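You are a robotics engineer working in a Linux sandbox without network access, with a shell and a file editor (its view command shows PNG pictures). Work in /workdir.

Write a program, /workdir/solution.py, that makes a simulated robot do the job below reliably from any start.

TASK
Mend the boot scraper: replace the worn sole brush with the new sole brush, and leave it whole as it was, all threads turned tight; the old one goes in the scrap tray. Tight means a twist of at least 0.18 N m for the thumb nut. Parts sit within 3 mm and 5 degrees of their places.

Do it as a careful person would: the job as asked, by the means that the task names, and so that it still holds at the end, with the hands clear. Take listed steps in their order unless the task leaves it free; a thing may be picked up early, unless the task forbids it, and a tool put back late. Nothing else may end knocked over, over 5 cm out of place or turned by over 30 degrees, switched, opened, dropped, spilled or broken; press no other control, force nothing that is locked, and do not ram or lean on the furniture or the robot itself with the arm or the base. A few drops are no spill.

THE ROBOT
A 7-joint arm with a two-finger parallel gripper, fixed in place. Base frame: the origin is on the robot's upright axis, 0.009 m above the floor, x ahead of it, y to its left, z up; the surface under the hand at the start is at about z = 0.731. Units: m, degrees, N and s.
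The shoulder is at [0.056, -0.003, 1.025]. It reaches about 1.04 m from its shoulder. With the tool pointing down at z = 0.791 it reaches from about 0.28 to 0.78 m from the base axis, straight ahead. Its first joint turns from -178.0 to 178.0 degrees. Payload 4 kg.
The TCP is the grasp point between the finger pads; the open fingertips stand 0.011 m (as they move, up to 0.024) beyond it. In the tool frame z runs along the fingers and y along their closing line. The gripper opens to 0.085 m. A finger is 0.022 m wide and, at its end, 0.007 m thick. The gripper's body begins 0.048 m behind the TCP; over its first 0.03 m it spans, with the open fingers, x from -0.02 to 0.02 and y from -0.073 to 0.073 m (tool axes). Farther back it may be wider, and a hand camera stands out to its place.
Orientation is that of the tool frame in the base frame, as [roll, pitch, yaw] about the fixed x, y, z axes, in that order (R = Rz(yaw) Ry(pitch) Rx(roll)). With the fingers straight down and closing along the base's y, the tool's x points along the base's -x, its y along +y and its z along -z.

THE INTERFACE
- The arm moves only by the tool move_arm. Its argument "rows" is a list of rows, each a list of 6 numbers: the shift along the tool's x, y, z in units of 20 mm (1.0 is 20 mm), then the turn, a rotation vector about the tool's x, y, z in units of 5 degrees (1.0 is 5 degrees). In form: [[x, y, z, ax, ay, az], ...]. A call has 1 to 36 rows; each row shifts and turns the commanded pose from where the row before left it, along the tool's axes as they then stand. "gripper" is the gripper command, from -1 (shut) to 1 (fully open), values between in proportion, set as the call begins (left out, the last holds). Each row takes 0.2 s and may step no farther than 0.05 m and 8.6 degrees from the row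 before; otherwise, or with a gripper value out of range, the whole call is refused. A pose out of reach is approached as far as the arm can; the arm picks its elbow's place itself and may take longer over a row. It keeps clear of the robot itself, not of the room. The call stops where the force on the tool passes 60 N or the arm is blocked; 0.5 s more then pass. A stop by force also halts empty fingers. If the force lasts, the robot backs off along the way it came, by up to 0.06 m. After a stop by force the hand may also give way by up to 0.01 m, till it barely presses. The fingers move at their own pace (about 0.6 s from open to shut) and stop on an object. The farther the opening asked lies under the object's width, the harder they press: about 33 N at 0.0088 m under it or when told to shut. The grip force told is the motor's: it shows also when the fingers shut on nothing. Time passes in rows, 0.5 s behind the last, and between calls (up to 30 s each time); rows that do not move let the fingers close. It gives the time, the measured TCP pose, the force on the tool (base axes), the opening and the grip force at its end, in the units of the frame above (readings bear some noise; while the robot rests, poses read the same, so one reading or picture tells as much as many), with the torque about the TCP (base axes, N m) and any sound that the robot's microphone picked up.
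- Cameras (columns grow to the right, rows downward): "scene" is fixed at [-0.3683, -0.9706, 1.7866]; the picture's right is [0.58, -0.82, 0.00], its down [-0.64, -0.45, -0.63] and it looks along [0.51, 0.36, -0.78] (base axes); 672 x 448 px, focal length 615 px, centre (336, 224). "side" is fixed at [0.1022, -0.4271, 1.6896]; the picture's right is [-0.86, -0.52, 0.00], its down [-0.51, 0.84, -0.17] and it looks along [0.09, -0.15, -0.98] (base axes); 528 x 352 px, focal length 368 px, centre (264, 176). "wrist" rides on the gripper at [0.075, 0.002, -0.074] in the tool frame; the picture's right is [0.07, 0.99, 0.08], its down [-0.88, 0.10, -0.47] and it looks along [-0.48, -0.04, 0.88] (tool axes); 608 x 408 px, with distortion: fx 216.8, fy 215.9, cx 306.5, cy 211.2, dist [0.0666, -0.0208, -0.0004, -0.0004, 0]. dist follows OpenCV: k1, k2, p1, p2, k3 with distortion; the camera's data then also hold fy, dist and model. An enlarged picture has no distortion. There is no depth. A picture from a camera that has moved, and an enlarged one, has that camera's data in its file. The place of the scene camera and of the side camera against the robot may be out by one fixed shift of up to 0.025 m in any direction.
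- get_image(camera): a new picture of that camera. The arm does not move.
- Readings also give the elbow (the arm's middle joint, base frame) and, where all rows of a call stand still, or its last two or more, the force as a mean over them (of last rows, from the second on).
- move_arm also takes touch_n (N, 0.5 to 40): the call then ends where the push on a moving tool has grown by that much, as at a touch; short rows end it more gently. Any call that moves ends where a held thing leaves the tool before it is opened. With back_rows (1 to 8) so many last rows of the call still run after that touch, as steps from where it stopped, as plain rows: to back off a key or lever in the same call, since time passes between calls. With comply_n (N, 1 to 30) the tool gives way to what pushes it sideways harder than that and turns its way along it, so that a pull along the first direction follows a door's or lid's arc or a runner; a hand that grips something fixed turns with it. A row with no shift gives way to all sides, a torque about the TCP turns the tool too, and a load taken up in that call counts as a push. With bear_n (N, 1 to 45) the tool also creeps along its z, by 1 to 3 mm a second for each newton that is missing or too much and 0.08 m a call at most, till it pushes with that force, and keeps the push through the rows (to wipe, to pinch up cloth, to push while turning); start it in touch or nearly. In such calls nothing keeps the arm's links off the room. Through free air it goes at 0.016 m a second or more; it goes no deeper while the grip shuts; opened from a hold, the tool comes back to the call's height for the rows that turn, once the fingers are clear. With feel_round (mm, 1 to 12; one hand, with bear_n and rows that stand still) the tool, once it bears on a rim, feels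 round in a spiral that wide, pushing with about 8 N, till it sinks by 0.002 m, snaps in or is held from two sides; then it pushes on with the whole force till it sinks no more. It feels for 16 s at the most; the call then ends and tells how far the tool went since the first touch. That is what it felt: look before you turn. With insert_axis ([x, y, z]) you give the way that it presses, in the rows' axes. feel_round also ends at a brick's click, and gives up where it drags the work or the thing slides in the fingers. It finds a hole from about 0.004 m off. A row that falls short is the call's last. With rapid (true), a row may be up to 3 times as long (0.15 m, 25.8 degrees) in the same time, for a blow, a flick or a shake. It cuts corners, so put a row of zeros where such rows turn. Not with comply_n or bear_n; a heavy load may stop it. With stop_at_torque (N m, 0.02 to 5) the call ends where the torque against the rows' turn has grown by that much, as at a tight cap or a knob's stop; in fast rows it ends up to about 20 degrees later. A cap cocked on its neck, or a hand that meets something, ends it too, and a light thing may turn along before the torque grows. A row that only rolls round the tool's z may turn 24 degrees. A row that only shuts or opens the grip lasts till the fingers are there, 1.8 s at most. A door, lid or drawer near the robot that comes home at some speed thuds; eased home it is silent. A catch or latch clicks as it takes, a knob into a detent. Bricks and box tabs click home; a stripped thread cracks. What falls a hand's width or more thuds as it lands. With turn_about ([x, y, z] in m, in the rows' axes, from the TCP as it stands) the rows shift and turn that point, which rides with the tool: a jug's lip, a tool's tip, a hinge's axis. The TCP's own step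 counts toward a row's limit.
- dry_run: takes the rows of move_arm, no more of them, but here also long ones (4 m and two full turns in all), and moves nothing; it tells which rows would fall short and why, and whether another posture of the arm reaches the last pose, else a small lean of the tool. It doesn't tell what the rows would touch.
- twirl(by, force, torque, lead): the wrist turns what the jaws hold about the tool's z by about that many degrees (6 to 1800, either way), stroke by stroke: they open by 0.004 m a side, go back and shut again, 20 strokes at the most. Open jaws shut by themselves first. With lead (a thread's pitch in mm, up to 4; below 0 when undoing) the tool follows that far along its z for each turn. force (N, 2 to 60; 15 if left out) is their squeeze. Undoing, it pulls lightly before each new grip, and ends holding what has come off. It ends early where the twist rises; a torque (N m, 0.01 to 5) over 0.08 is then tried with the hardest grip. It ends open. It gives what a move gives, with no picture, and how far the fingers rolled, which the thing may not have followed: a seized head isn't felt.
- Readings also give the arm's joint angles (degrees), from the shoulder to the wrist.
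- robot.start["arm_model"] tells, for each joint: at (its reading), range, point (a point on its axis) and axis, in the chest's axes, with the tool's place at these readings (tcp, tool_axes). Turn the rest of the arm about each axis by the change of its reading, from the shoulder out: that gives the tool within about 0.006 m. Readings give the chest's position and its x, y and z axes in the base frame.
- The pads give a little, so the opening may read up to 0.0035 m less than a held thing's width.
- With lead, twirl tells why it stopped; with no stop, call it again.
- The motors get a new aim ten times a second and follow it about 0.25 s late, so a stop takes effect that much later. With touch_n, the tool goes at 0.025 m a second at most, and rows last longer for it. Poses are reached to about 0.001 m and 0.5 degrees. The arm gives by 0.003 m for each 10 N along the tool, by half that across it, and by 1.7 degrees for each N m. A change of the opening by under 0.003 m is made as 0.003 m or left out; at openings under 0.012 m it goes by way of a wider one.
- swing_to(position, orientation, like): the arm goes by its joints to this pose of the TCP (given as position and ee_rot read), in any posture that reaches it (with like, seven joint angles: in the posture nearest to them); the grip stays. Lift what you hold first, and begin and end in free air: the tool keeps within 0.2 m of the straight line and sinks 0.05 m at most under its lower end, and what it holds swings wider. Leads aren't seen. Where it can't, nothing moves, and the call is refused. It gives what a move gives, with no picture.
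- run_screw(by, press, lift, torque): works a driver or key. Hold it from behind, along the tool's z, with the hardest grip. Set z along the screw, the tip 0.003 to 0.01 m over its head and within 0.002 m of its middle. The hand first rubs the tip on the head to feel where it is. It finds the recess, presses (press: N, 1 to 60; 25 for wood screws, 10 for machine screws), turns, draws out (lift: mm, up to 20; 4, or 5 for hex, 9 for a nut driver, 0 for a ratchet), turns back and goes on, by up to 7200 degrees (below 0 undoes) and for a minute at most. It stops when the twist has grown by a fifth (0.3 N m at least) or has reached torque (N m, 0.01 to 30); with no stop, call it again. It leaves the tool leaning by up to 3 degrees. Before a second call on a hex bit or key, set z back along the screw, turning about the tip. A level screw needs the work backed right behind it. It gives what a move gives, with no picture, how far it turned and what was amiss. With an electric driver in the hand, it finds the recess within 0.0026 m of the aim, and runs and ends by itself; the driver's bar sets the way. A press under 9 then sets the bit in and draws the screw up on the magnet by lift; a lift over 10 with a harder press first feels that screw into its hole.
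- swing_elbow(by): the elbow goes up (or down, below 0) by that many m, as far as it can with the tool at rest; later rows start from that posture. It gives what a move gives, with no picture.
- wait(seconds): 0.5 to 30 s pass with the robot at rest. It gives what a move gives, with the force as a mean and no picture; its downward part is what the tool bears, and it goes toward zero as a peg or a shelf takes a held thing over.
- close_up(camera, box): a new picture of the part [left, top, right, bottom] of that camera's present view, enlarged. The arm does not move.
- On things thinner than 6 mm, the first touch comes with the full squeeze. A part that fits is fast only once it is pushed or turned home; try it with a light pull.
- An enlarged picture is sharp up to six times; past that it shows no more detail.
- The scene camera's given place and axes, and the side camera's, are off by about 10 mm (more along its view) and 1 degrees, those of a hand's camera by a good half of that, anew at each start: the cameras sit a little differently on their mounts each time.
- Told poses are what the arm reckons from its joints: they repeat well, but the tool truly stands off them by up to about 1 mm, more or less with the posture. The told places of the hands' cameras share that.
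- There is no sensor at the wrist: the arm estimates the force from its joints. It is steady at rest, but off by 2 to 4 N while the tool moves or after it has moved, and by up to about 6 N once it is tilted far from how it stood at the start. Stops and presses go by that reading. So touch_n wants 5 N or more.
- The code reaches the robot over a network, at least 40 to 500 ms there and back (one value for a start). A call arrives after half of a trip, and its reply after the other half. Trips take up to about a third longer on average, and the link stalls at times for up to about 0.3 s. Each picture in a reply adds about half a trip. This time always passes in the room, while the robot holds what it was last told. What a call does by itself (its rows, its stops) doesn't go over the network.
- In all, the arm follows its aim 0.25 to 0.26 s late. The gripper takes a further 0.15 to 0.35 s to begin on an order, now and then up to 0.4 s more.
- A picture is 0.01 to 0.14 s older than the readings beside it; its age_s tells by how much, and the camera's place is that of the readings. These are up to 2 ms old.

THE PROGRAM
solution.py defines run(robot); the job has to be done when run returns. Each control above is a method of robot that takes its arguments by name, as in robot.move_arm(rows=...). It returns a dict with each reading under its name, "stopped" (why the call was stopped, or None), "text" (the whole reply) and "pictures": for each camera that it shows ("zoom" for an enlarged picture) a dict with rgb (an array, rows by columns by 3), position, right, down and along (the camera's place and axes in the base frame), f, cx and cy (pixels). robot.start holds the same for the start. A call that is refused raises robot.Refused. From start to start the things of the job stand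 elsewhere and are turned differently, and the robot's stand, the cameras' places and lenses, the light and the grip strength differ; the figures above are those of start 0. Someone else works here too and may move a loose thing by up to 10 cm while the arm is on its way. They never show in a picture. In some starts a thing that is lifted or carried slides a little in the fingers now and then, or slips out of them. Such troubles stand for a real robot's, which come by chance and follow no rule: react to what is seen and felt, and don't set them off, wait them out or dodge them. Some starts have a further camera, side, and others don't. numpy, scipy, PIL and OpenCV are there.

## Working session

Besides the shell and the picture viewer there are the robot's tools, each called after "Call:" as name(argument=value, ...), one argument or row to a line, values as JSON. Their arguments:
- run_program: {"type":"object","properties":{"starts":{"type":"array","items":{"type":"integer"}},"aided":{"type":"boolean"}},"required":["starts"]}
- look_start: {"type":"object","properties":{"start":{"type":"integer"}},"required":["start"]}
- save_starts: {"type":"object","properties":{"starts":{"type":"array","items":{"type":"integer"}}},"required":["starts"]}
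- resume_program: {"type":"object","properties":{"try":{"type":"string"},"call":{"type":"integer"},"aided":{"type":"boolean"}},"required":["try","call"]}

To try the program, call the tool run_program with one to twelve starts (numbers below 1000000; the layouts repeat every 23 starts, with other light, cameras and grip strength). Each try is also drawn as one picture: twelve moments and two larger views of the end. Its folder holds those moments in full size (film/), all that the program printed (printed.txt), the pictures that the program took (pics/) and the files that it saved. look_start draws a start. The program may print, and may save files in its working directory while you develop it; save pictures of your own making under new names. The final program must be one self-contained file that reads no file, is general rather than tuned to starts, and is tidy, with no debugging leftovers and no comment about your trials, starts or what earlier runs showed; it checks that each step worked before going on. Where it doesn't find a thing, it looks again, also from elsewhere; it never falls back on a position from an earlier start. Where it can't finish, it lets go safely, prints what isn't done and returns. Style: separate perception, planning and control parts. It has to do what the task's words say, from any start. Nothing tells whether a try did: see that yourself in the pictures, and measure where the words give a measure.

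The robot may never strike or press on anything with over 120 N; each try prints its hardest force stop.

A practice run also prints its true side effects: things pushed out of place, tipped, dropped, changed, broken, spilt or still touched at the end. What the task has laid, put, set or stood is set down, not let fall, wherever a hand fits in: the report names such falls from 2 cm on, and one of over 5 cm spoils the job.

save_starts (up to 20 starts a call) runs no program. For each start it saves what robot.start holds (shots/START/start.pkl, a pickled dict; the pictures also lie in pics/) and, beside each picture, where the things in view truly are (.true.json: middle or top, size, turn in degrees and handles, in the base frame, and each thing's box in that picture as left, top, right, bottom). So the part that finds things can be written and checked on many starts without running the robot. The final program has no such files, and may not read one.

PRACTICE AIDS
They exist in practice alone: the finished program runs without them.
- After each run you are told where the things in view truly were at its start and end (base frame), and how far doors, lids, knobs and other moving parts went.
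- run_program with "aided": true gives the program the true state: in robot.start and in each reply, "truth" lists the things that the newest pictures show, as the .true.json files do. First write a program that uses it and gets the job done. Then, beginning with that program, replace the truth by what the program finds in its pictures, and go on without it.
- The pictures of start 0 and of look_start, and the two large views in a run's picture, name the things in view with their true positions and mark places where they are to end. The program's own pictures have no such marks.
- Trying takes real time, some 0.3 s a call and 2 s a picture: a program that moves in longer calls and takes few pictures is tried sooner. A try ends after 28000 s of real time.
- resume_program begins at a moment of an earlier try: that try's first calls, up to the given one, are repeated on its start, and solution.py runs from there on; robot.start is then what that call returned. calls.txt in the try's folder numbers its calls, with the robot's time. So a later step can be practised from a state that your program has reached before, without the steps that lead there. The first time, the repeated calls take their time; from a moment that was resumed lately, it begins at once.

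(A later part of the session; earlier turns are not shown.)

```bash
cd /workdir && cat src/b_see.py
```

```text
# ---------------------------------------------------------------------------
# Perception: pictures
# ---------------------------------------------------------------------------


def ramp(values, low, high):
    return np.clip((values - low) / (high - low), 0.0, 1.0)


def sample(image, pixels):
    """Values of an image on a grid of pixel places; zero outside it."""
    pixels = np.asarray(pixels, np.float32)
    return cv2.remap(image, pixels[..., 0], pixels[..., 1], cv2.INTER_LINEAR)


class View:
    """A picture with its camera; mount corrects the place that the robot tells."""

    def __init__(self, picture, mount=IDENTITY):
        self.rgb = np.asarray(picture["rgb"], np.uint8)
        self.size = np.array(self.rgb.shape[1::-1])
        axes = np.column_stack([picture[key] for key in ("right", "down", "along")])
        self.told = Pose(np.array(picture["position"], float), turn(turn_vector(axes)))
        self.mount = mount
        self.focal = np.array([picture["f"], picture.get("fy", picture["f"])], float)
        self.centre = np.array([picture["cx"], picture["cy"]], float) - 0.5
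        self.dist = np.array(picture.get("dist", np.zeros(5)), float)
        self.clear = np.ones(self.rgb.shape[:2], np.float32)
        self.smooth = cv2.GaussianBlur(self.rgb.astype(np.float32), (0, 0), 0.9)

    @property
    def pose(self):
        return self.told * self.mount

    def pixels(self, camera_points):
        depth = np.maximum(camera_points[..., 2], 1e-3)
        x, y = camera_points[..., 0] / depth, camera_points[..., 1] / depth
        k1, k2, p1, p2, k3 = self.dist
        r2 = np.minimum(x * x + y * y, 3.5)
        gain = 1 + r2 * (k1 + r2 * (k2 + r2 * k3))
        a, b = np.clip(x, -2, 2), np.clip(y, -2, 2)
        bent = [x * gain + 2 * p1 * a * b + p2 * (r2 + 2 * a * a),
                y * gain + 2 * p2 * a * b + p1 * (r2 + 2 * b * b)]
        return np.stack(bent, -1) * self.focal + self.centre

    def project(self, points):
        return self.pixels(self.pose.local(points))

    def rays(self, pixels):
        lens = np.array([[self.focal[0], 0, self.centre[0]], [0, self.focal[1], self.centre[1]], [0, 0, 1]])
        flat = cv2.undistortPoints(np.array(pixels, float).reshape(-1, 1, 2), lens, self.dist)[:, 0]
        return np.column_stack([flat, np.ones(len(flat))]) @ self.pose.R.T

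    def shows(self, points, margin=0.0):
        pixels = self.project(points)
        return np.all((pixels >= margin) & (pixels <= self.size - 1 - margin), axis=-1)

    def onto_level(self, points, z):
        """Where the sight lines through these points meet the level z."""
        rays = points - self.pose.p
        return self.pose.p + rays * ((z - self.pose.p[2]) / rays[..., 2:])

    def pixel_size(self, point):
        return float(self.pose.local(point)[2] / self.focal[0])

    def hide(self, points):
        """Mark what lies behind the hull of these points as unseen."""
        ahead = points[self.pose.local(points)[:, 2] > 0.01]
        if len(ahead) >= 3:
            pixels = np.clip(self.project(ahead), -5000, 5000).astype(np.int32)
            cv2.fillConvexPoly(self.clear, cv2.convexHull(pixels), 0.0)


# ---------------------------------------------------------------------------
# Perception: finding things roughly, by colour
# ---------------------------------------------------------------------------

BURNT_OUT = 249
BURNT_TINT = (-0.15, 0.06)  # a pixel whose red is burnt out is warmer than it reads


def chroma(view):
    logs = np.log(view.smooth + 4)
    return np.stack([logs[..., 0] - logs[..., 1], logs[..., 2] - logs[..., 1]], -1)


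def neutral_tint(view):
    """The colour cast of a picture, read from its pale parts or, if those are burnt out, from the fingers."""
    light = view.smooth.min(2)
    pale, fingers = light >= np.percentile(light, 70), view.clear == 0
    burnt = np.median(view.smooth[pale].max(1)) > BURNT_OUT
    return np.median(chroma(view)[fingers if burnt and fingers.any() else pale], axis=0)


def colour_maps(view, tint):
    """For each kind of surface, how much each pixel looks like it (-1 to 1)."""
    cast = np.where(view.smooth[..., :1] > BURNT_OUT, BURNT_TINT, tint)
    red, blue = np.moveaxis(chroma(view) - cast, -1, 0)
    light = view.smooth.max(2) / np.percentile(view.smooth.max(2), 80)
    warm = ramp(red, 0.04, 0.14) * ramp(red, 0.58, 0.45)
    likeness = {
        "green": ramp(red, -0.09, -0.2) * ramp(blue, 0.16, 0.06) * ramp(light, 0.98, 0.85),
        "red": ramp(red, 0.4, 0.55) * ramp(blue, -0.7, -0.5),
        "wood": warm * ramp(blue, -0.12, -0.24),
        "bristle": warm * ramp(blue, -0.4, -0.62),
    }
    known = view.clear * ramp(light, 0.1, 0.22)
    return {kind: ((2 * like - 1) * known).astype(np.float32) for kind, like in likeness.items()}


def level_grid(centre, half_cells, step):
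    offsets = np.arange(-half_cells, half_cells + 1) * step
    x, y = np.meshgrid(offsets, offsets)
    return np.stack([x, y, np.zeros_like(x)], -1) + centre


def within(x, y, half, grow=0.0):
    return ramp(np.minimum(half[0] - abs(x), half[1] - abs(y)) + grow, -0.002, 0.002)


def around(x, y, half, width):
    return within(x, y, half, width) - within(x, y, half)


def plate_pattern(x, y):
    """Layers of (kind of surface, height, area, weight), as for the others below."""
    corners = within(x, y, PLATE_HALF) * (abs(x) > WALL_HALF_LENGTH + 0.008) * (abs(y) > 0.03)
    return [("green", PLATE_THICK, corners, 0.6),
            ("green", PLATE_THICK, around(x, y, PLATE_HALF, 0.03), -0.4)]


def tray_pattern(x, y):
    return [("red", TRAY_HEIGHT, within(x, y, TRAY_HALF), 0.55),
            ("red", TRAY_HEIGHT, around(x, y, TRAY_HALF, 0.028), -0.45)]


def new_brush_pattern(x, y):
    bristles = within(x, y, BRISTLE_HALF)
    ends = within(x, y, BRUSH_HALF) * (abs(x) > BRISTLE_HALF[0])
    beyond = around(x, y, BRUSH_HALF, 0.018) * (abs(x) > BRISTLE_HALF[0] + 0.015)
    return [("bristle", BRUSH_HEIGHT, bristles, 0.4), ("wood", WOOD_THICK, ends, 0.3),
            ("wood", WOOD_THICK / 2, beyond, -0.3)]


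def match_pattern(view, maps, pattern, scale, centre, span, yaws, step):
    """The level pose within span of centre at which a pattern fits best, and its score."""
    margin = int(0.2 / step)
    grid = level_grid(centre, int(span / step) + margin, step)
    stamp = level_grid(np.zeros(3), margin, step) / scale
    flat, best = {}, (-np.inf, None)
    for yaw in yaws:
        own = stamp @ turn(yaw * UP)
        score = 0.0
        for kind, height, area, weight in pattern(own[..., 0], own[..., 1]):
            if (kind, height) not in flat:
                flat[kind, height] = sample(maps[kind], view.project(grid + scale * height * UP))
            kernel = (area * weight / area.sum()).astype(np.float32)
            score = score + cv2.matchTemplate(flat[kind, height], kernel, cv2.TM_CCORR)
        row, column = np.unravel_index(np.argmax(score), score.shape)
        if score[row, column] > best[0]:
            best = (float(score[row, column]), Pose.level(*grid[row + margin, column + margin], yaw))
    return best[1], best[0]


def find_by_colour(view, tint, pattern, scale, centre, span):
    """Search for a pattern in any turn; the score (1 at best) allows for its hidden parts."""
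    maps = colour_maps(view, tint)
    pose, _ = match_pattern(view, maps, pattern, scale, centre, span,
                            np.radians(np.arange(0, 180, 6)), 0.006)
    pose, score = match_pattern(view, maps, pattern, scale, pose.p, 0.012,
                                pose.yaw + np.radians(np.arange(-5, 6)), 0.002)
    own, shown = level_grid(np.zeros(3), 50, 0.004), 0.0
    for _, height, area, weight in pattern(own[..., 0], own[..., 1]):
        clear = sample(view.clear, view.project(pose.at(scale * (own + height * UP))))
        shown += abs(weight) * np.average(clear, weights=area)
    return pose, score / max(shown, 0.8)


# ---------------------------------------------------------------------------
# Perception: placing things finely, by their edges
# ---------------------------------------------------------------------------


@dataclass(frozen=True)
class Outline:
    """Points on a thing's edges and the directions of the edges there.

    Seen from above the edges run anticlockwise. brighter is 1 where the outside
    is brighter than the inside, -1 where it is darker and 0 where it may be either.
    """
    points: np.ndarray
    along: np.ndarray
    brighter: np.ndarray

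    def __add__(self, other):
        return Outline(np.vstack([self.points, other.points]), np.vstack([self.along, other.along]),
                       np.concatenate([self.brighter, other.brighter]))

    def placed(self, pose, scale=1.0):
        return Outline(pose.at(self.points * scale), self.along @ pose.R.T, self.brighter)


def arc(centre, radius, count=72, middle=0.0, half=np.pi, brighter=0):
    angles = middle + half * ((2 * np.arange(count) + 1) / count - 1)
    outward = np.stack([np.cos(angles), np.sin(angles), np.zeros(count)], -1)
    return Outline(centre + radius * outward, np.cross(UP, outward), np.full(count, brighter))


def line(start, end, count, brighter=0):
    start, end = np.asarray(start, float), np.asarray(end, float)
    shares = (np.arange(count)[:, None] + 0.5) / count
    return Outline(start + shares * (end - start), np.tile(unit(end - start), (count, 1)),
                   np.full(count, brighter))


def nearest_edges(view, outline, reach):
    """Search across an outline (in camera axes) for edges, up to reach pixels away."""
    pixels = view.pixels(outline.points)
    along = unit(view.pixels(outline.points + 1e-4 * outline.along) - pixels)
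    normals = np.stack([-along[:, 1], along[:, 0]], -1)
    offsets = np.arange(-int(2 * reach) - 3, int(2 * reach) + 4) / 2
    grid = pixels[:, None] + offsets[None, :, None] * normals[:, None]
    profile = sum(sample(view.smooth, grid + side * along[:, None]) for side in (-1.2, 0, 1.2)) / 3
    rise = profile[:, 4:] - profile[:, :-4]
    level = (profile[:, 4:] + profile[:, :-4]).mean(-1) / 2
    brighter = outline.brighter[:, None]
    strength = np.where(brighter, np.maximum(brighter * rise[..., 0], 0), np.sqrt((rise ** 2).mean(-1)))
    before, peak, after = strength[:, :-2], strength[:, 1:-1], strength[:, 2:]
    offsets = offsets[3:-3]
    contrast = peak / (level[:, 1:-1] + 30)
    merit = np.sqrt(contrast) * np.exp(-0.7 * (offsets / reach) ** 2)
    merit *= (peak >= before) & (peak > after) & (contrast > 0.03)
    pick = np.arange(len(pixels)), merit.argmax(1)
    bend = np.minimum(before[pick] - 2 * peak[pick] + after[pick], -1e-6)
    offset = offsets[pick[1]] + np.clip(0.25 * (before[pick] - after[pick]) / bend, -0.5, 0.5)
    seen = sample(view.clear, grid).min(1) > 0.99
    return pixels + offset[:, None] * normals, normals, seen & (merit[pick] > 0), seen


def fit_edges(views, model, guess, leeway, reaches):
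    """Fit numbers so that model(numbers), an outline in camera axes per view, lies on edges.

    leeway says how far each number may plausibly be from its guess. Gives the
    numbers and, per view, which points lie on an edge and which could be seen.
    """
    guess, leeway = np.asarray(guess, float), np.asarray(leeway, float)
    steps = np.zeros(len(guess))

    def misses(steps, edges):
        outlines = model(guess + steps * leeway)
        return [((view.pixels(outline.points) - places) * normals).sum(1)
                for view, outline, (places, normals, _, _) in zip(views, outlines, edges)]

    def residuals(steps, edges, spread):
        miss = np.concatenate([m[edge[2]] for m, edge in zip(misses(steps, edges), edges)])
        return np.concatenate([np.sign(miss) * np.sqrt(np.log1p((miss / spread) ** 2)), steps])

    for reach in reaches:
        edges = [nearest_edges(view, outline, reach)
                 for view, outline in zip(views, model(guess + steps * leeway))]
        steps = least_squares(residuals, steps, args=(edges, reach / 4), max_nfev=15).x
    on_edge = [edge[2] & (abs(miss) < reach / 2) for miss, edge in zip(misses(steps, edges), edges)]
    return guess + steps * leeway, on_edge, [edge[3] for edge in edges]


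def seek_outline(view, outline, centre, span, step, count=3):
    """The level shifts of an outline, up to span, that lay it best on the picture's edges."""
    points = view.onto_level(outline.points, centre[2])
    along = unit(view.onto_level(outline.points + 1e-4 * outline.along, centre[2]) - points)
    cells = np.round((points - centre)[:, :2] / step).astype(int)
    margin, half = int(abs(cells).max()) + 3, int(span / step)
    pixels = view.project(level_grid(centre, half + margin, step))
    blur = max(0.3, 0.5 * step / view.pixel_size(centre))
    flat = np.log(sample(cv2.GaussianBlur(view.smooth, (0, 0), blur), pixels) + 20)
    flat = cv2.GaussianBlur(flat, (0, 0), 0.7)
    seen = cv2.erode(sample(view.clear, pixels), np.ones((9, 9))) > 0.99
    gy, gx = np.gradient(flat, axis=(0, 1))
    field = np.stack([(gx * gx - gy * gy).mean(-1), (2 * gx * gy).mean(-1)], -1)
    field *= (seen / (np.linalg.norm(field, axis=-1) + 0.025 ** 2))[..., None]
    kernel = np.zeros((2 * margin + 1, 2 * margin + 1, 2), np.float32)
    doubled = np.stack([along[:, 1] ** 2 - along[:, 0] ** 2, -2 * along[:, 0] * along[:, 1]], -1)
    np.add.at(kernel, (cells[:, 1] + margin, cells[:, 0] + margin), doubled)
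    score = cv2.matchTemplate(field.astype(np.float32), cv2.GaussianBlur(kernel, (0, 0), 0.8), cv2.TM_CCORR)
    shifts = []
    for _ in range(count):
        row, column = np.unravel_index(np.argmax(score), score.shape)
        shifts.append(np.array([column - half, row - half, 0.0]) * step)
        cv2.circle(score, (int(column), int(row)), 4, -1e9, -1)
    return shifts


def locate(view, shape, guess, span, step, rise=1e-5):
    """Where shape(point), an outline, lies near a guess, and the share of it found there.

    rise is how far the height may be off; the thing's seeming size then settles it.
    """
    camera = view.pose.inverse
    reach = max(3.0, 2.5 * step / view.pixel_size(guess))
    finest = max(2.0, 0.0004 / view.pixel_size(guess))
    best = (guess, 0.0)
    for shift in seek_outline(view, shape(guess), guess, span, step):
        point, on_edge, seen = fit_edges([view], lambda p: [shape(p).placed(camera)], guess + shift,
                                         [0.02, 0.02, rise], [reach, (reach + finest) / 2, finest])
        share = on_edge[0].sum() / max(seen[0].sum(), 0.7 * len(seen[0]))
        if share > best[1]:
            best = (point, float(share))
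    return best


# ---------------------------------------------------------------------------
# Perception: the things of this job
# ---------------------------------------------------------------------------


def plate_outline(eye):
    """The silhouette of the scraper's plate from a point in the plate's own frame."""
    (a, b), free = PLATE_HALF, WALL_HALF_LENGTH + 0.01
    runs = [((a, -b), (a, b), 48), ((a, b), (free, b), 16), ((-free, b), (-a, b), 16)]
    outline = None
    for side in (1, -1):
        for start, end, count in runs:
            start, end = side * np.array([*start, 0.0]), side * np.array([*end, 0.0])
            faces_eye = np.cross(end - start, UP) @ (eye - start) > 0
            height = PLATE_ROUNDING if faces_eye else PLATE_THICK - PLATE_ROUNDING
            edge = line(start + height * UP, end + height * UP, count, brighter=1)
            outline = edge if outline is None else outline + edge
    return outline


def fit_plate(views, guess, scale, rise=1e-5, growth=1e-5):
    """The plate's pose and scale from its edges, or None if too few of them show."""
    outlines = [plate_outline(guess.local(view.pose.p) / scale) for view in views]
    cameras = [view.pose.inverse for view in views]

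    def model(numbers):
        pose = Pose.level(*numbers[:4])
        return [outline.placed(camera * pose, numbers[4]) for outline, camera in zip(outlines, cameras)]

    numbers, on_edge, _ = fit_edges(views, model, [*guess.p, guess.yaw, scale],
                                    [0.02, 0.02, rise, 0.2, growth], [9.0, 5.0, 3.0, 2.0])
    ends = abs(outlines[0].along[:, 1]) > 0.5
    found = np.any(on_edge, axis=0)
    if found[ends].sum() < 18 or found[~ends].sum() < 10:
        return None
    return Pose.level(*numbers[:4]), float(numbers[4])


def find_nut_face(view, guess, scale, span, rise):
    """The middle of a thumb nut's flat top, or None."""
    point, share = locate(view, lambda p: arc(p, scale * NUT_FACE_RADIUS, 90), guess, span, 0.0005, rise)
    return point if share > 0.55 else None


def find_stud_tip(view, guess, scale):
    """The middle of a stud's chamfered tip, or None."""
    x, y = (view.pose.p - guess)[:2]
    toward = np.arctan2(y, x)
    side = STUD_RADIUS * np.array([-np.sin(toward), np.cos(toward), 0.0])
    shoulder = -STUD_CHAMFER * UP
    shape = arc(np.zeros(3), STUD_TIP_RADIUS, 48) + arc(shoulder, STUD_RADIUS, 48)
    for edge in (shoulder + side, shoulder - side):
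        shape += line(edge, edge - 0.004 * UP, 6)
    point, share = locate(view, lambda p: shape.placed(Pose(p, np.eye(3)), scale), guess, 0.005, 0.0002)
    return point if share > 0.4 else None


def find_bore(view, guess, scale, span):
    """The middle of a bore in the new brush's top face, or None."""
    point, share = locate(view, lambda p: arc(p, scale * BORE_RADIUS, 48, brighter=1), guess, span, 0.0004, 0.004)
    return view.onto_level(point, guess[2]) if share > 0.7 else None


def follow_bristles(before, brush, after, scale):
    """Where a brush is in a later view, from its bristles and its pose in an earlier one."""
    top = scale * (BRUSH_HEIGHT - 0.001)
    corners = np.array([[x, y, 0] for x, y in ((1, 1), (1, -1), (-1, -1), (-1, 1))]) * [*BRISTLE_HALF, 0]
    mask = np.zeros(before.rgb.shape[:2], np.uint8)
    cv2.fillConvexPoly(mask, before.project(brush.at(0.9 * scale * corners + top * UP)).astype(np.int32), 1)
    sift = cv2.SIFT_create()
    old, old_marks = sift.detectAndCompute(cv2.cvtColor(before.rgb, cv2.COLOR_RGB2GRAY), mask)
    new, new_marks = sift.detectAndCompute(cv2.cvtColor(after.rgb, cv2.COLOR_RGB2GRAY), None)
    if min(len(old), len(new)) < 20:
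        return None
    pairs = [best for best, second in cv2.BFMatcher().knnMatch(old_marks, new_marks, k=2)
             if best.distance < 0.75 * second.distance]
    if len(pairs) < 20:
        return None
    rays = before.rays([old[pair.queryIdx].pt for pair in pairs]) @ brush.R
    eye = brush.local(before.pose.p)
    tips = eye + rays * ((top - eye[2]) / rays[:, 2:])
    pixels = np.array([new[pair.trainIdx].pt for pair in pairs])
    unslid = after.pose * before.pose.inverse * brush

    def misses(twist):
        return (after.project(unslid.nudged(twist).at(tips)) - pixels).ravel()

    twist = np.zeros(6)
    for loss, spread in (("soft_l1", 1.0), ("cauchy", 0.5)):
        twist = least_squares(misses, twist, loss=loss, f_scale=spread, x_scale=[1, 1, 1, 15, 15, 15]).x
    agreeing = np.linalg.norm(misses(twist).reshape(-1, 2), axis=1) < 1.2
    return unslid.nudged(twist) if agreeing.sum() >= 20 else None


def calibrate_mount(sightings):
    """The hand camera's true seat, both nut tops and each sighting's miss.

    A sighting is (view, end of the scraper, a point on the sight line to that nut's top).
    """
    seen = np.array([view.pose.local(point) for view, _, point in sightings])
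    tops = [np.median([point for _, end, point in sightings if end == e], axis=0) for e in (NEAR, FAR)]
    guess = np.concatenate([np.zeros(6), *tops])
    leeway = np.array([0.005] * 3 + [0.01] * 3 + [0.02] * 6)

    def misses(numbers):
        tops = {NEAR: numbers[6:9], FAR: numbers[9:]}
        expected = np.array([view.told.nudged(numbers[:6]).local(tops[end]) for view, end, _ in sightings])
        return (unit(expected) - unit(seen)) * np.linalg.norm(seen, axis=1, keepdims=True)

    def residuals(steps):
        return np.concatenate([misses(guess + steps * leeway).ravel() / 0.0003, steps])

    numbers = guess + leeway * least_squares(residuals, np.zeros(12), loss="soft_l1", f_scale=1.5).x
    return (IDENTITY.nudged(numbers[:6]), {NEAR: numbers[6:9], FAR: numbers[9:]},
            np.linalg.norm(misses(numbers), axis=1))



# ---------------------------------------------------------------------------
# Perception: a brush that lies any way up
# ---------------------------------------------------------------------------

COLOUR_CELLS = (50, 50, 30)
OTHER, WOOD, BRISTLES = range(3)
BRUSH_CORNERS = np.array([list(product((-a, a), (-b, b), heights)) for (a, b), heights
                          in ((BRUSH_HALF, (0, WOOD_THICK)), (BRISTLE_HALF, (WOOD_THICK, BRUSH_HEIGHT)))])


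def colour_cells(view):
    """Each pixel's cell in a histogram over tint and brightness."""
    red, blue = np.moveaxis(chroma(view), -1, 0)
    cells = [25 * (red + 0.8), 20 * (blue + 2.0), 7 * np.log(view.smooth.max(2) / 4 + 1)]
    return np.ravel_multi_index(np.array(cells, int), COLOUR_CELLS, mode="clip")


def colour_shares(cells):
    """A histogram with wide skirts, so that shaded or sunlit faces count as well."""
    counts = np.bincount(cells, minlength=np.prod(COLOUR_CELLS)).reshape(COLOUR_CELLS) / max(len(cells), 1)
    return sum(gaussian_filter(counts, (width, width, 2 * width)) for width in (0.7, 2.5)).ravel() + 1e-9


def brush_parts(view, brush, scale):
    """The window of a picture that a brush covers, and which of its parts shows at each pixel there."""
    corners = np.clip(np.round(view.project(brush.at(scale * BRUSH_CORNERS))), -5000, 5000).astype(int)
    low, high = (np.clip(edge, 0, view.size - 1) for edge in (corners.min((0, 1)), corners.max((0, 1))))
    parts = np.zeros((high - low + 1)[::-1], np.uint8)
    from_above = brush.local(view.pose.p)[2] > scale * WOOD_THICK
    for part in (WOOD, BRISTLES) if from_above else (BRISTLES, WOOD):
        cv2.fillConvexPoly(parts, cv2.convexHull((corners[part - 1] - low).astype(np.int32)), part)
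    return np.s_[low[1]:high[1] + 1, low[0]:high[0] + 1], parts


def brush_colours(view, brush, scale):
    """For wood and for bristles, how far each colour speaks for them (-1 to 1); from a brush in a known pose."""
    cells, parts = colour_cells(view), np.zeros(view.clear.shape, np.uint8)
    window, covered = brush_parts(view, brush, scale)
    parts[window] = covered
    shares = [colour_shares(cells[cv2.erode((parts == part) * view.clear, np.ones((5, 5))) > 0])
              for part in (OTHER, WOOD, BRISTLES)]
    other = 2 * shares[OTHER] + 1e-5
    return {part: (shares[part] - other) / (shares[part] + other) for part in (WOOD, BRISTLES)}


def colour_evidence(view, colours):
    cells = colour_cells(view)
    return {part: cv2.dilate(table[cells], np.ones((3, 3))) * view.clear for part, table in colours.items()}


def evidence_for(brush, scale, views, evidence):
    """The colour evidence at each pixel that a brush in this pose would cover."""
    found = []
    for view, maps in zip(views, evidence):
        window, parts = brush_parts(view, brush, scale)
        found += [maps[part][window][parts == part] for part in maps]
    return np.concatenate(found)


def brush_is_at(brush, scale, views, colours):
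    """Whether the views show a brush in this pose, rather than beside it or not at all."""
    evidence = [colour_evidence(view, colours) for view in views]

    def match(along, aside):
        found = evidence_for(brush.shifted(turn(brush.yaw * UP) @ [along, aside, 0]), scale, views, evidence)
        return found.sum() / max(np.count_nonzero(found), len(found) / 2, 1)

    dbg('match', np.array([match(0, 0), match(0.04, 0), match(-0.04, 0), match(0, 0.02), match(0, -0.02)]))
    return match(0, 0) > max(0.1, match(0.04, 0), match(-0.04, 0), match(0, 0.02), match(0, -0.02))


def find_stray_brush(views, colours, scale, centre):
    """The likeliest pose of a brush that is somewhere over the table round a point."""
    evidence = [colour_evidence(view, colours) for view in views]
    space = np.array([level_grid(centre + height * UP, 20, 0.01) for height in np.arange(0, 0.16, 0.01)])
    bristly = np.mean([[sample(maps[BRISTLES], view.project(level)) for level in space]
                       for view, maps in zip(views, evidence)], axis=0)
    middle = space.reshape(-1, 3)[np.argmax(gaussian_filter(np.maximum(bristly, 0) ** 2, 2.0, mode="constant"))]

    def pose(numbers):
        return Pose(numbers[:3], Rotation.from_euler("xyz", numbers[3:]).as_matrix()).backed(WOOD_THICK)

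    def best_near(guess, span):
        return differential_evolution(lambda numbers: -evidence_for(pose(numbers), scale, views, evidence).sum(),
                                      np.column_stack([guess - span, guess + span]), popsize=8, maxiter=100,
                                      mutation=(0.4, 0.9), recombination=0.9, tol=0.001, polish=False, seed=0)

    fits = [best_near(np.array([*middle, roll, 0, yaw]), np.repeat([0.06, 1.0], 3))
            for roll, yaw in np.radians(list(product((0, 90, 180, 270), (0, 90))))]
    return pose(best_near(min(fits, key=lambda fit: fit.fun).x, np.repeat([0.02, 0.3], 3)).x)
```

```bash
cd /workdir && sed -n 1,260p src/e_job.py
```

```text
# ---------------------------------------------------------------------------
# The job: looking about
# ---------------------------------------------------------------------------

GOOD_MATCH = 0.5


class Scout:
    """Takes the hand camera to the things and keeps the bench up to date."""

    def __init__(self, arm, planner, bench):
        self.arm, self.planner, self.bench = arm, planner, bench
        self.tint = self.colours = None

    def fly(self, target, **options):
        self.arm.travel(target, self.bench.travel_z, **options)

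    def look_down(self, point, yaw):
        """A picture from straight above a point on the table, less what a stray brush covers."""
        self.fly(self.planner.gaze(point, tool_axes(yaw, 20), 0.28, self.bench.travel_z))
        return self.look_past(self.bench.stray)

    def look_past(self, brush):
        view = self.arm.look()
        for block in self.bench.brush_blocks(brush) if brush else []:
            view.hide(block.points)
        return view

    # The whole bench

    def plate_from_afar(self):
        """The scraper's rough pose from the fixed camera that shows it best."""
        found = []
        for camera in sorted(set(self.arm.robot.start["pictures"]) - {"wrist"}):
            view = View(self.arm.robot.get_image(camera=camera)["pictures"][camera])
            middle = view.onto_level(view.pose.at(UP), USUAL_TABLE_Z)
            found.append(find_by_colour(view, neutral_tint(view), plate_pattern, USUAL_SCALE, middle, 0.6))
            if found[-1][1] > GOOD_MATCH:
                break
        return max(found, key=lambda entry: entry[1])[0]

    def search(self, name, pattern, guess):
        """Look for a thing from high above, from one side after another."""
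        for swing, aside in ((0, 0.0), (30, 0.2), (-30, -0.2)):
            across = turn(self.planner.bearing(guess) * UP)[:, 1]
            self.fly(self.planner.overview(guess + aside * across, swing))
            view = self.look_past(self.bench.stray)
            tint = neutral_tint(view) if self.tint is None else self.tint
            pose, score = find_by_colour(view, tint, pattern, self.bench.scale, guess, 0.45)
            dbg('search', name, pose, score)
            if score > GOOD_MATCH:
                self.tint = tint
                return self.planner.outward(pose)
        raise Failed(f"the {name} was not found")

    def survey(self):
        bench = self.bench
        bench.plate = self.plate_from_afar()
        self.arm.unwind(self.planner.overview(bench.plate.p + 0.1 * UP))
        bench.plate = self.search("boot scraper", plate_pattern, bench.plate.p)
        tray = self.search("scrap tray", tray_pattern, bench.plate.p)
        new_brush = self.search("new brush", new_brush_pattern, bench.plate.p)
        self.measure_scraper()
        bench.tray, bench.new_brush = tray.at_height(bench.table_z), new_brush.at_height(bench.table_z)

    def measure_scraper(self):
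        """Measure the scraper, its nuts and the hand camera's seat from views all round."""
        arm, bench = self.arm, self.bench
        sightings, views = [], []
        for pose in self.planner.calibration_poses(bench.plate):
            self.fly(pose)
            views.append(arm.look())
            for end in (NEAR, FAR):
                guess = bench.on_stud(end, TIGHT_NUT_TOP)
                view = arm.zoom(guess, 0.042)
                top = view and find_nut_face(view, guess, bench.scale, 0.028, 0.02)
                if top is not None:
                    sightings.append((view, end, top))
        if min(sum(end == e for _, end, _ in sightings) for e in (NEAR, FAR)) < 3:
            raise Failed("the thumb nuts were not both seen")
        mount, tops, misses = calibrate_mount(sightings)
        dbg('calib', mount, tops[NEAR], tops[FAR], misses)
        if np.percentile(misses, 85) > 0.0012:
            raise Failed("the views of the thumb nuts do not agree")
        for view in views:
            view.mount = arm.mount = mount
        (x, y, _), middle = tops[FAR] - tops[NEAR], (tops[FAR] + tops[NEAR]) / 2
        scale = np.hypot(x, y) / (2 * STUD_X)
        table_z = min(top[2] for top in tops.values()) - scale * TIGHT_NUT_TOP
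        fitted = fit_plate(views, Pose.level(*middle[:2], table_z, np.arctan2(y, x)), scale, 0.005, 0.02)
        if fitted is None:
            raise Failed("the scraper's edges were not seen")
        bench.plate, bench.scale = fitted
        dbg('plate', bench.plate, bench.scale, 'nuts', middle, scale, table_z, np.degrees(np.arctan2(y, x)))
        for end, top in tops.items():
            bench.note_nut(end, top)

    # The scraper and the tray

    def update_plate(self, view):
        """Place the scraper anew from a picture; gives how far it has moved."""
        bench = self.bench
        rough, score = find_by_colour(view, self.tint, plate_pattern, bench.scale, bench.plate.p, 0.15)
        if np.cos(rough.yaw - bench.plate.yaw) < 0:
            rough = rough * END_FOR_END
        moved = np.linalg.norm(rough.p - bench.plate.p) > 0.012 or abs(wrap(rough.yaw - bench.plate.yaw)) > 0.08
        fitted = None if moved and score > GOOD_MATCH else fit_plate([view], bench.plate, bench.scale)
        fitted = fitted or fit_plate([view], rough, bench.scale)
        dbg('update_plate', rough, score, fitted and fitted[0])
        if fitted is None:
            raise Failed("the scraper is not where it was")
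        shift, bench.plate = np.linalg.norm(fitted[0].p - bench.plate.p), fitted[0]
        return shift

    def check_plate(self):
        for _ in range(3):
            middle = self.bench.plate.p
            if self.update_plate(self.look_down(middle, self.planner.bearing(middle))) < 0.02:
                return
        raise Failed("the scraper does not stay in one place")

    def check_by_colour(self, name, pattern, pose):
        """Look at the tray or the new brush from above it; gives its rough pose."""
        for _ in range(4):
            view = self.look_down(pose.p + 0.03 * UP, pose.yaw)
            found, score = find_by_colour(view, self.tint, pattern, self.bench.scale, pose.p, 0.15)
            dbg('by colour', name, found, score)
            if score > GOOD_MATCH and np.linalg.norm(found.p - pose.p) < 0.03:
                return self.planner.outward(found)
            pose = self.planner.outward(found) if score > GOOD_MATCH else self.search(name, pattern, pose.p)
        raise Failed(f"the {name} does not stay in one place")

    def check_tray(self):
        self.bench.tray = self.check_by_colour("scrap tray", tray_pattern, self.bench.tray)

    # The brushes

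    def learn_colours(self, brush):
        """Note the look of the brush that is to be handled next; the hand is above it."""
        self.colours = brush_colours(self.arm.look(), brush, self.bench.scale)

    def confirm_brush(self, view, brush):
        if not brush_is_at(brush, self.bench.scale, [view], self.colours):
            raise Failed("the brush is not where it should be")

    def bore(self, brush, end, span):
        """Where one of the new brush's bores is."""
        guess = brush.at(self.bench.scale * np.array([end * STUD_X, 0, WOOD_THICK]))
        view = self.arm.zoom(guess, span + 0.012)
        bore = view and find_bore(view, guess, self.bench.scale, span)
        dbg('bore', guess, bore)
        if bore is None:
            raise Failed("a bore of the new brush was not seen")
        return bore

    def check_new_brush(self):
        bench = self.bench
        bench.new_brush = self.check_by_colour("new brush", new_brush_pattern, bench.new_brush)
        near, far = (self.bore(bench.new_brush, end, 0.02) for end in (NEAR, FAR))
        x, y, _ = far - near
        if abs(np.hypot(x, y) - 2 * bench.scale * STUD_X) > 0.004:
            raise Failed("the new brush's bores do not match the studs")
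        bench.new_brush = Pose.level(*(near + far)[:2] / 2, bench.table_z, np.arctan2(y, x))
        dbg('new brush', bench.new_brush, np.linalg.norm(far - near) / (2 * STUD_X))
        self.learn_colours(bench.new_brush)

    def find_stray(self):
        """Find the stray brush, whichever way up it lies; gives its pose."""
        bench = self.bench
        for centre in (bench.stray.at_height(bench.table_z).p, bench.plate.p):
            views = []
            for pose in self.planner.lookouts(centre):
                self.fly(pose, gripper=1.0)
                views.append(self.arm.look())
            for view, wall in product(views, bench.walls()):
                view.hide(wall.points)
            brush = find_stray_brush(views, self.colours, bench.scale, centre)
            dbg('stray', centre, brush, bench.plate, bench.tray, bench.new_brush, *bench.nut_tops.values())
            if brush_is_at(brush, bench.scale, views, self.colours):
                bench.stray = self.planner.outward(brush)
                return bench.stray
        raise Failed("the brush was not found")

    # The thumb nuts

    def nut_top(self, guess, span):
        """The top of an upright nut near a guess, as seen from where the hand is; or None."""
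        view = self.arm.zoom(guess, span + 0.018)
        top = view and find_nut_face(view, guess, self.bench.scale, span, 0.005)
        dbg('nut top', guess, top)
        return top if top is None or abs(top[2] - guess[2]) > 0.0025 else view.onto_level(top, guess[2])

    def search_nut(self, end):
        """Look round the place where a nut was left, from one side after another."""
        bench = self.bench
        last = bench.nut_top(end)
        for pose in self.planner.lookouts(last):
            self.fly(pose)
            view = self.arm.zoom(last, 0.13) or self.arm.look()
            view.hide(arc(bench.nut_top(-end), 2 * NUT_RADIUS).points)
            top = find_nut_face(view, last, bench.scale, 0.12, 0.02)
            dbg('search nut', last, top)
            if top is not None:
                return top
        raise Failed("the thumb nut was not found")

    def check_nut(self, end):
        """Place a nut anew from where the hand is; gives its top."""
        top = self.nut_top(self.bench.nut_top(end), 0.012)
        self.bench.note_nut(end, self.search_nut(end) if top is None else top)
        if top is None:
            raise Failed("the thumb nut was not where it had been left")
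        return top

    def held_nut(self):
        """The top of the gripped nut in the tool's frame, or None."""
        tool = self.arm.pose
        top = self.nut_top(tool.at([0, 0, NUT_GRIP_ABOVE]), 0.005)
        return None if top is None else tool.local(top)

    def stud_tip(self, end):
        guess = self.bench.on_stud(end, STUD_TOP)
        view = self.arm.zoom(guess, 0.014)
        return view and find_stud_tip(view, guess, self.bench.scale)


# ---------------------------------------------------------------------------
# The job: its steps
# ---------------------------------------------------------------------------

UNDOING_TORQUE = 1.0
TIGHTENING_TORQUES = (0.3, 0.24)
TRIES = 6


class Job:
    def __init__(self, robot):
        self.planner = Planner(robot.start)
        self.arm = Arm(robot, self.planner)
        self.bench = Bench()
        self.scout = Scout(self.arm, self.planner, self.bench)
        self.troubles = (Failed, robot.Refused)
        self.drawn = np.zeros(3)
        self.sighting = self.grip = None

    def steps(self):
        return [("find the things", self.scout.survey),
                ("take off the near thumb nut", partial(self.remove_nut, NEAR)),
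                ("take off the far thumb nut", partial(self.remove_nut, FAR)),
                ("lay the worn brush in the scrap tray", self.scrap_worn_brush),
                ("seat the new brush on the studs", self.seat_new_brush),
                ("screw the far thumb nut tight", partial(self.refit_nut, FAR)),
                ("screw the near thumb nut tight", partial(self.refit_nut, NEAR)),
                ("leave the scraper where it stood", self.put_scraper_back)]

    def attempt(self, name, step):
        """Try a step until it works; tells whether it did."""
        for _ in range(TRIES):
```

```bash
cd /workdir && sed -n 261,520p src/e_job.py
```

```text
            try:
                step()
                return True
            except self.troubles as trouble:
                print(f"Could not {name}: {trouble}.")
                self.let_go()
        return False

    def let_go(self):
        """Set down whatever is in the fingers, and draw the hand back."""
        arm = self.arm
        arm.settle()
        with suppress(*self.troubles):
            if arm.holding:
                arm.move(self.planner.within_reach(arm.aim.at_height(self.bench.table_z), 0.001),
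                         step=0.003, touch_n=6)
        with suppress(*self.troubles):
            arm.release(arm.opening + 0.012 * arm.holding, 0.04)

    # The scraper

    def slide_scraper(self, shift):
        """Slide the scraper over the table, holding it by its sole brush."""
        arm, bench = self.arm, self.bench
        self.scout.learn_colours(bench.seat)
        self.grip_brush(self.planner.transfer(bench, bench.seat, [bench.seat.shifted(shift)]))
        before = arm.pose.p
        arm.move(arm.aim.shifted(shift), step=0.005, touch_n=25)
        slid = (arm.pose.p - before) * (1 - UP)
        self.drawn, bench.plate = self.drawn + slid, bench.plate.shifted(slid)
        arm.release(arm.opening + BRUSH_PLAY, RUN_IN)

    def draw_scraper_in(self):
        """See where the scraper stands, and bring it nearer if the far stud is out of reach."""
        for _ in range(3):
            self.scout.check_plate()
            shift = self.planner.scraper_shift(self.bench)
            if not shift.any():
                return
            self.slide_scraper(shift)
        raise Failed("the far stud stays out of reach")

    def put_scraper_back(self):
        for _ in range(3):
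            self.scout.check_plate()
            if np.linalg.norm(self.drawn) < 0.003:
                return
            self.slide_scraper(-self.drawn)
        raise Failed("the scraper did not slide back")

    # The thumb nuts

    def take_nut(self, end):
        arm, scout = self.arm, self.scout
        self.draw_scraper_in()
        tool = self.planner.nut_grip(self.bench, end)
        scout.fly(tool.shifted(NUT_LOOK_ABOVE * UP), gripper=grip_command(NUT_OPENING))
        top = scout.check_nut(end)
        arm.go(Pose(top + 0.03 * UP, tool.R), step=0.01)
        arm.creep(Pose(top + NUT_GRIP_ABOVE * UP, tool.R))
        if np.linalg.norm(scout.check_nut(end) - top) > 0.003:
            raise Failed("the thumb nut is not between the fingers")
        arm.grip(2 * self.bench.scale * NUT_RADIUS)

    def park_nut(self, end):
        """Stand the nut in hand on a corner of the plate."""
        arm, bench = self.arm, self.bench
        goal = self.planner.parking_grip(bench, end)
        over_stud = bench.on_stud(end, STUD_TOP + NUT_HEIGHT)[2] + NUT_GRIP_ABOVE
        arm.rise(max(over_stud + 0.006, arm.aim.p[2] + 0.004), step=0.003, touch_n=8)
        arm.go(Pose(arm.aim.p, goal.R))
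        arm.go(self.planner.within_reach(goal.at_height(arm.aim.p[2]), 0.004), step=0.015)
        bench.note_nut(end, goal.p - NUT_GRIP_ABOVE * UP)
        arm.touch_down(goal)
        arm.release(NUT_OPENING, 0.04)
        self.scout.check_nut(end)

    def remove_nut(self, end):
        arm = self.arm
        self.take_nut(end)
        if self.bench.nut_is_on_stud(end):
            if not any(arm.twirl(-720, UNDOING_TORQUE) and arm.holding for _ in range(8)):
                raise Failed("the thumb nut did not come off")
        self.park_nut(end)

    def start_nut(self, end):
        """Set the held nut on its stud and turn it; tells whether the thread then holds it."""
        arm, bench, scout = self.arm, self.bench, self.scout
        in_hand = scout.held_nut()
        axes = tool_axes(self.planner.bearing(bench.on_stud(end, 0)) + np.radians(150))
        lookout = Pose(bench.on_stud(end, STUD_TOP + NUT_HEIGHT) + 0.034 * UP - 0.012 * axes[:, 0], axes)
        arm.rise(lookout.p[2], step=0.01)
        arm.go(Pose(lookout.p, arm.aim.R), step=0.015)
        arm.go(lookout)
        tip = scout.stud_tip(end)
        dbg('stud tip', bench.on_stud(end, STUD_TOP), tip, 'in hand', in_hand)
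        if tip is None or in_hand is None:
            return False
        goal = Pose(tip + bench.scale * NUT_HEIGHT * UP - axes @ in_hand, axes)
        arm.go(goal.shifted(0.006 * UP), step=0.006)
        arm.touch_down(goal)
        still_in_hand = scout.held_nut()
        dbg('on stud', arm.pose.p - goal.p, still_in_hand)
        if still_in_hand is None or np.linalg.norm(still_in_hand - in_hand) > 0.002:
            return False
        arm.press_and_turn(0, 5)
        arm.press_and_turn(300, 5)
        started = arm.pose
        arm.move(started.shifted(0.006 * UP), step=0.0005, touch_n=9)
        dbg('pulled', arm.pose.p[2] - started.p[2], 'from', started.p[2] - goal.p[2])
        return arm.pose.p[2] < started.p[2] + 0.002

    def refit_nut(self, end):
        arm, bench = self.arm, self.bench
        if bench.nut_is_on_stud(end):
            self.remove_nut(end)
        self.take_nut(end)
        if not self.start_nut(end):
            self.park_nut(end)
            raise Failed("the thread did not take the thumb nut")
        home = bench.on_stud(end, TIGHT_NUT_TOP)
        bench.note_nut(end, home)
        arm.press_and_turn(0, 2)
        run_down = any(arm.twirl(1800, TIGHTENING_TORQUES[0]) for _ in range(3))
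        tight = run_down and any("torque asked" in arm.twirl(90, torque) for torque in TIGHTENING_TORQUES)
        arm.release(NUT_OPENING, 0.04)
        if self.scout.check_nut(end)[2] > home[2] + 0.003 or not tight:
            raise Failed("the thumb nut is not down tight")

    # The brushes

    def grip_brush(self, way):
        """Bring the fingers round a brush, see that it is still there, and shut them."""
        arm, tool = self.arm, way.start * way.grip
        dbg('way', way.start, way.goal, way.grip, way.width, way.cost)
        self.scout.fly(self.planner.within_reach(tool.backed(RUN_IN), 0.002),
                       gripper=grip_command(way.width + BRUSH_PLAY))
        arm.creep(tool)
        view = arm.look()
        self.scout.confirm_brush(view, way.start)
        arm.grip(way.width)
        self.sighting = (view, way.start) if quarter_rolls(way.start) == 0 else None
        self.grip = way.grip

    def held_brush(self):
        """The pose of the brush in hand; where its bristles show, a slide is allowed for."""
        view, tool = self.arm.look(), self.arm.pose
        brush = self.sighting and follow_bristles(*self.sighting, view, self.bench.scale)
        dbg('held brush', brush, brush and brush.inverse * tool * self.grip.inverse)
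        if brush:
            self.grip = brush.inverse * tool
        else:
            self.scout.confirm_brush(view, tool * self.grip.inverse)
        return tool * self.grip.inverse

    def move_brush(self, brush, **options):
        try:
            self.arm.go(self.planner.within_reach(brush * self.grip, 0.004), **options)
        finally:
            self.bench.stray = self.arm.pose * self.grip.inverse

    def carry(self, goal):
        """Take the held brush over whatever is in its way, to above a pose; gives where it is then."""
        bench, brush = self.bench, self.arm.pose * self.grip.inverse
        height = self.planner.carry_height(bench, brush, goal)
        for _ in range(3):
            lifted = bench.resting(brush, height)
            if lifted.p[2] < brush.p[2] + 0.004:
                break
            self.move_brush(lifted, step=0.005, touch_n=12)
            brush = self.held_brush()
        self.move_brush(bench.resting(goal, height), step=0.02)
        return self.held_brush()

    def set_down(self, goal):
        arm = self.arm
        self.carry(goal)
        arm.touch_down(goal * self.grip)
        self.bench.stray = self.held_brush()
        arm.release(arm.opening + 0.012, RUN_IN)

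    def lay_brush(self, brush, places):
        """Lay a brush on the handiest of some places, tipping it over till its bristles are up."""
        for _ in range(5):
            way = self.planner.transfer(self.bench, brush, places, askew=True)
            self.grip_brush(way)
            self.set_down(way.goal)
            if quarter_rolls(brush) == 0:
                return
            brush = self.scout.find_stray()
        raise Failed("the brush does not come to lie upright")

    def scrap_worn_brush(self):
        bench, scout = self.bench, self.scout
        scout.check_plate()
        if bench.stray:
            scout.find_stray()
        else:
            scout.learn_colours(bench.seat)
        scout.check_tray()
        self.lay_brush(bench.stray or bench.seat, [bench.tray_floor])
        scout.check_tray()
        scout.confirm_brush(self.arm.look(), bench.stray)
        if not bench.is_in_tray(bench.stray):
            raise Failed("the worn brush does not lie flat in the tray")
        bench.stray = None

    def ready_new_brush(self):
        """See that the new brush lies where it can be taken to the studs; gives the way."""
        bench, scout = self.bench, self.scout
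        for _ in range(4):
            scout.check_plate()
            if bench.stray:
                scout.find_stray()
            else:
                scout.check_new_brush()
                way = self.planner.transfer(bench, bench.new_brush, [bench.seat])
                if way.cost < BLOCKED:
                    return way
            self.lay_brush(bench.stray or bench.new_brush, self.planner.spare_places(bench))
            bench.new_brush, bench.stray = bench.stray.at_height(bench.table_z), None
        raise Failed("the new brush lies so that it cannot be taken")

    def lower_onto_studs(self):
        """Bring the held brush down over the studs; tells whether it is seated."""
        bench, scout = self.bench, self.scout
        if scout.update_plate(scout.look_past(self.carry(bench.seat))) > 0.005:
            return False
        on_tips = bench.seat.at_height(bench.on_stud(NEAR, STUD_TOP)[2])
        for above in (0.015, 0.004):
            self.move_brush(on_tips.shifted(above * UP), step=above)
            self.held_brush()
        self.move_brush(on_tips.shifted(0.002 * UP))
        self.arm.touch_down(bench.seat * self.grip)
        return bench.is_seated(self.held_brush())

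    def seat_new_brush(self):
        arm, bench = self.arm, self.bench
        way = self.ready_new_brush()
        self.grip_brush(way)
        self.scout.bore(self.held_brush(), NEAR, 0.003)
        if not any(self.lower_onto_studs() for _ in range(3)):
            self.set_down(way.start)
            raise Failed("the new brush did not go onto the studs")
        arm.set_opening(arm.opening + BRUSH_PLAY)
        if not bench.is_seated(self.held_brush()):
            raise Failed("the new brush does not stay seated")
        arm.release(arm.opening, RUN_IN)
        bench.stray = None


def run(robot):
    job = Job(robot)
    steps = job.steps()
    for number, (name, step) in enumerate(steps):
        if not job.attempt(name, step):
            print("Not done: " + "; ".join(name for name, _ in steps[number:]) + ".")
            return
    print("The boot scraper is mended.")
```

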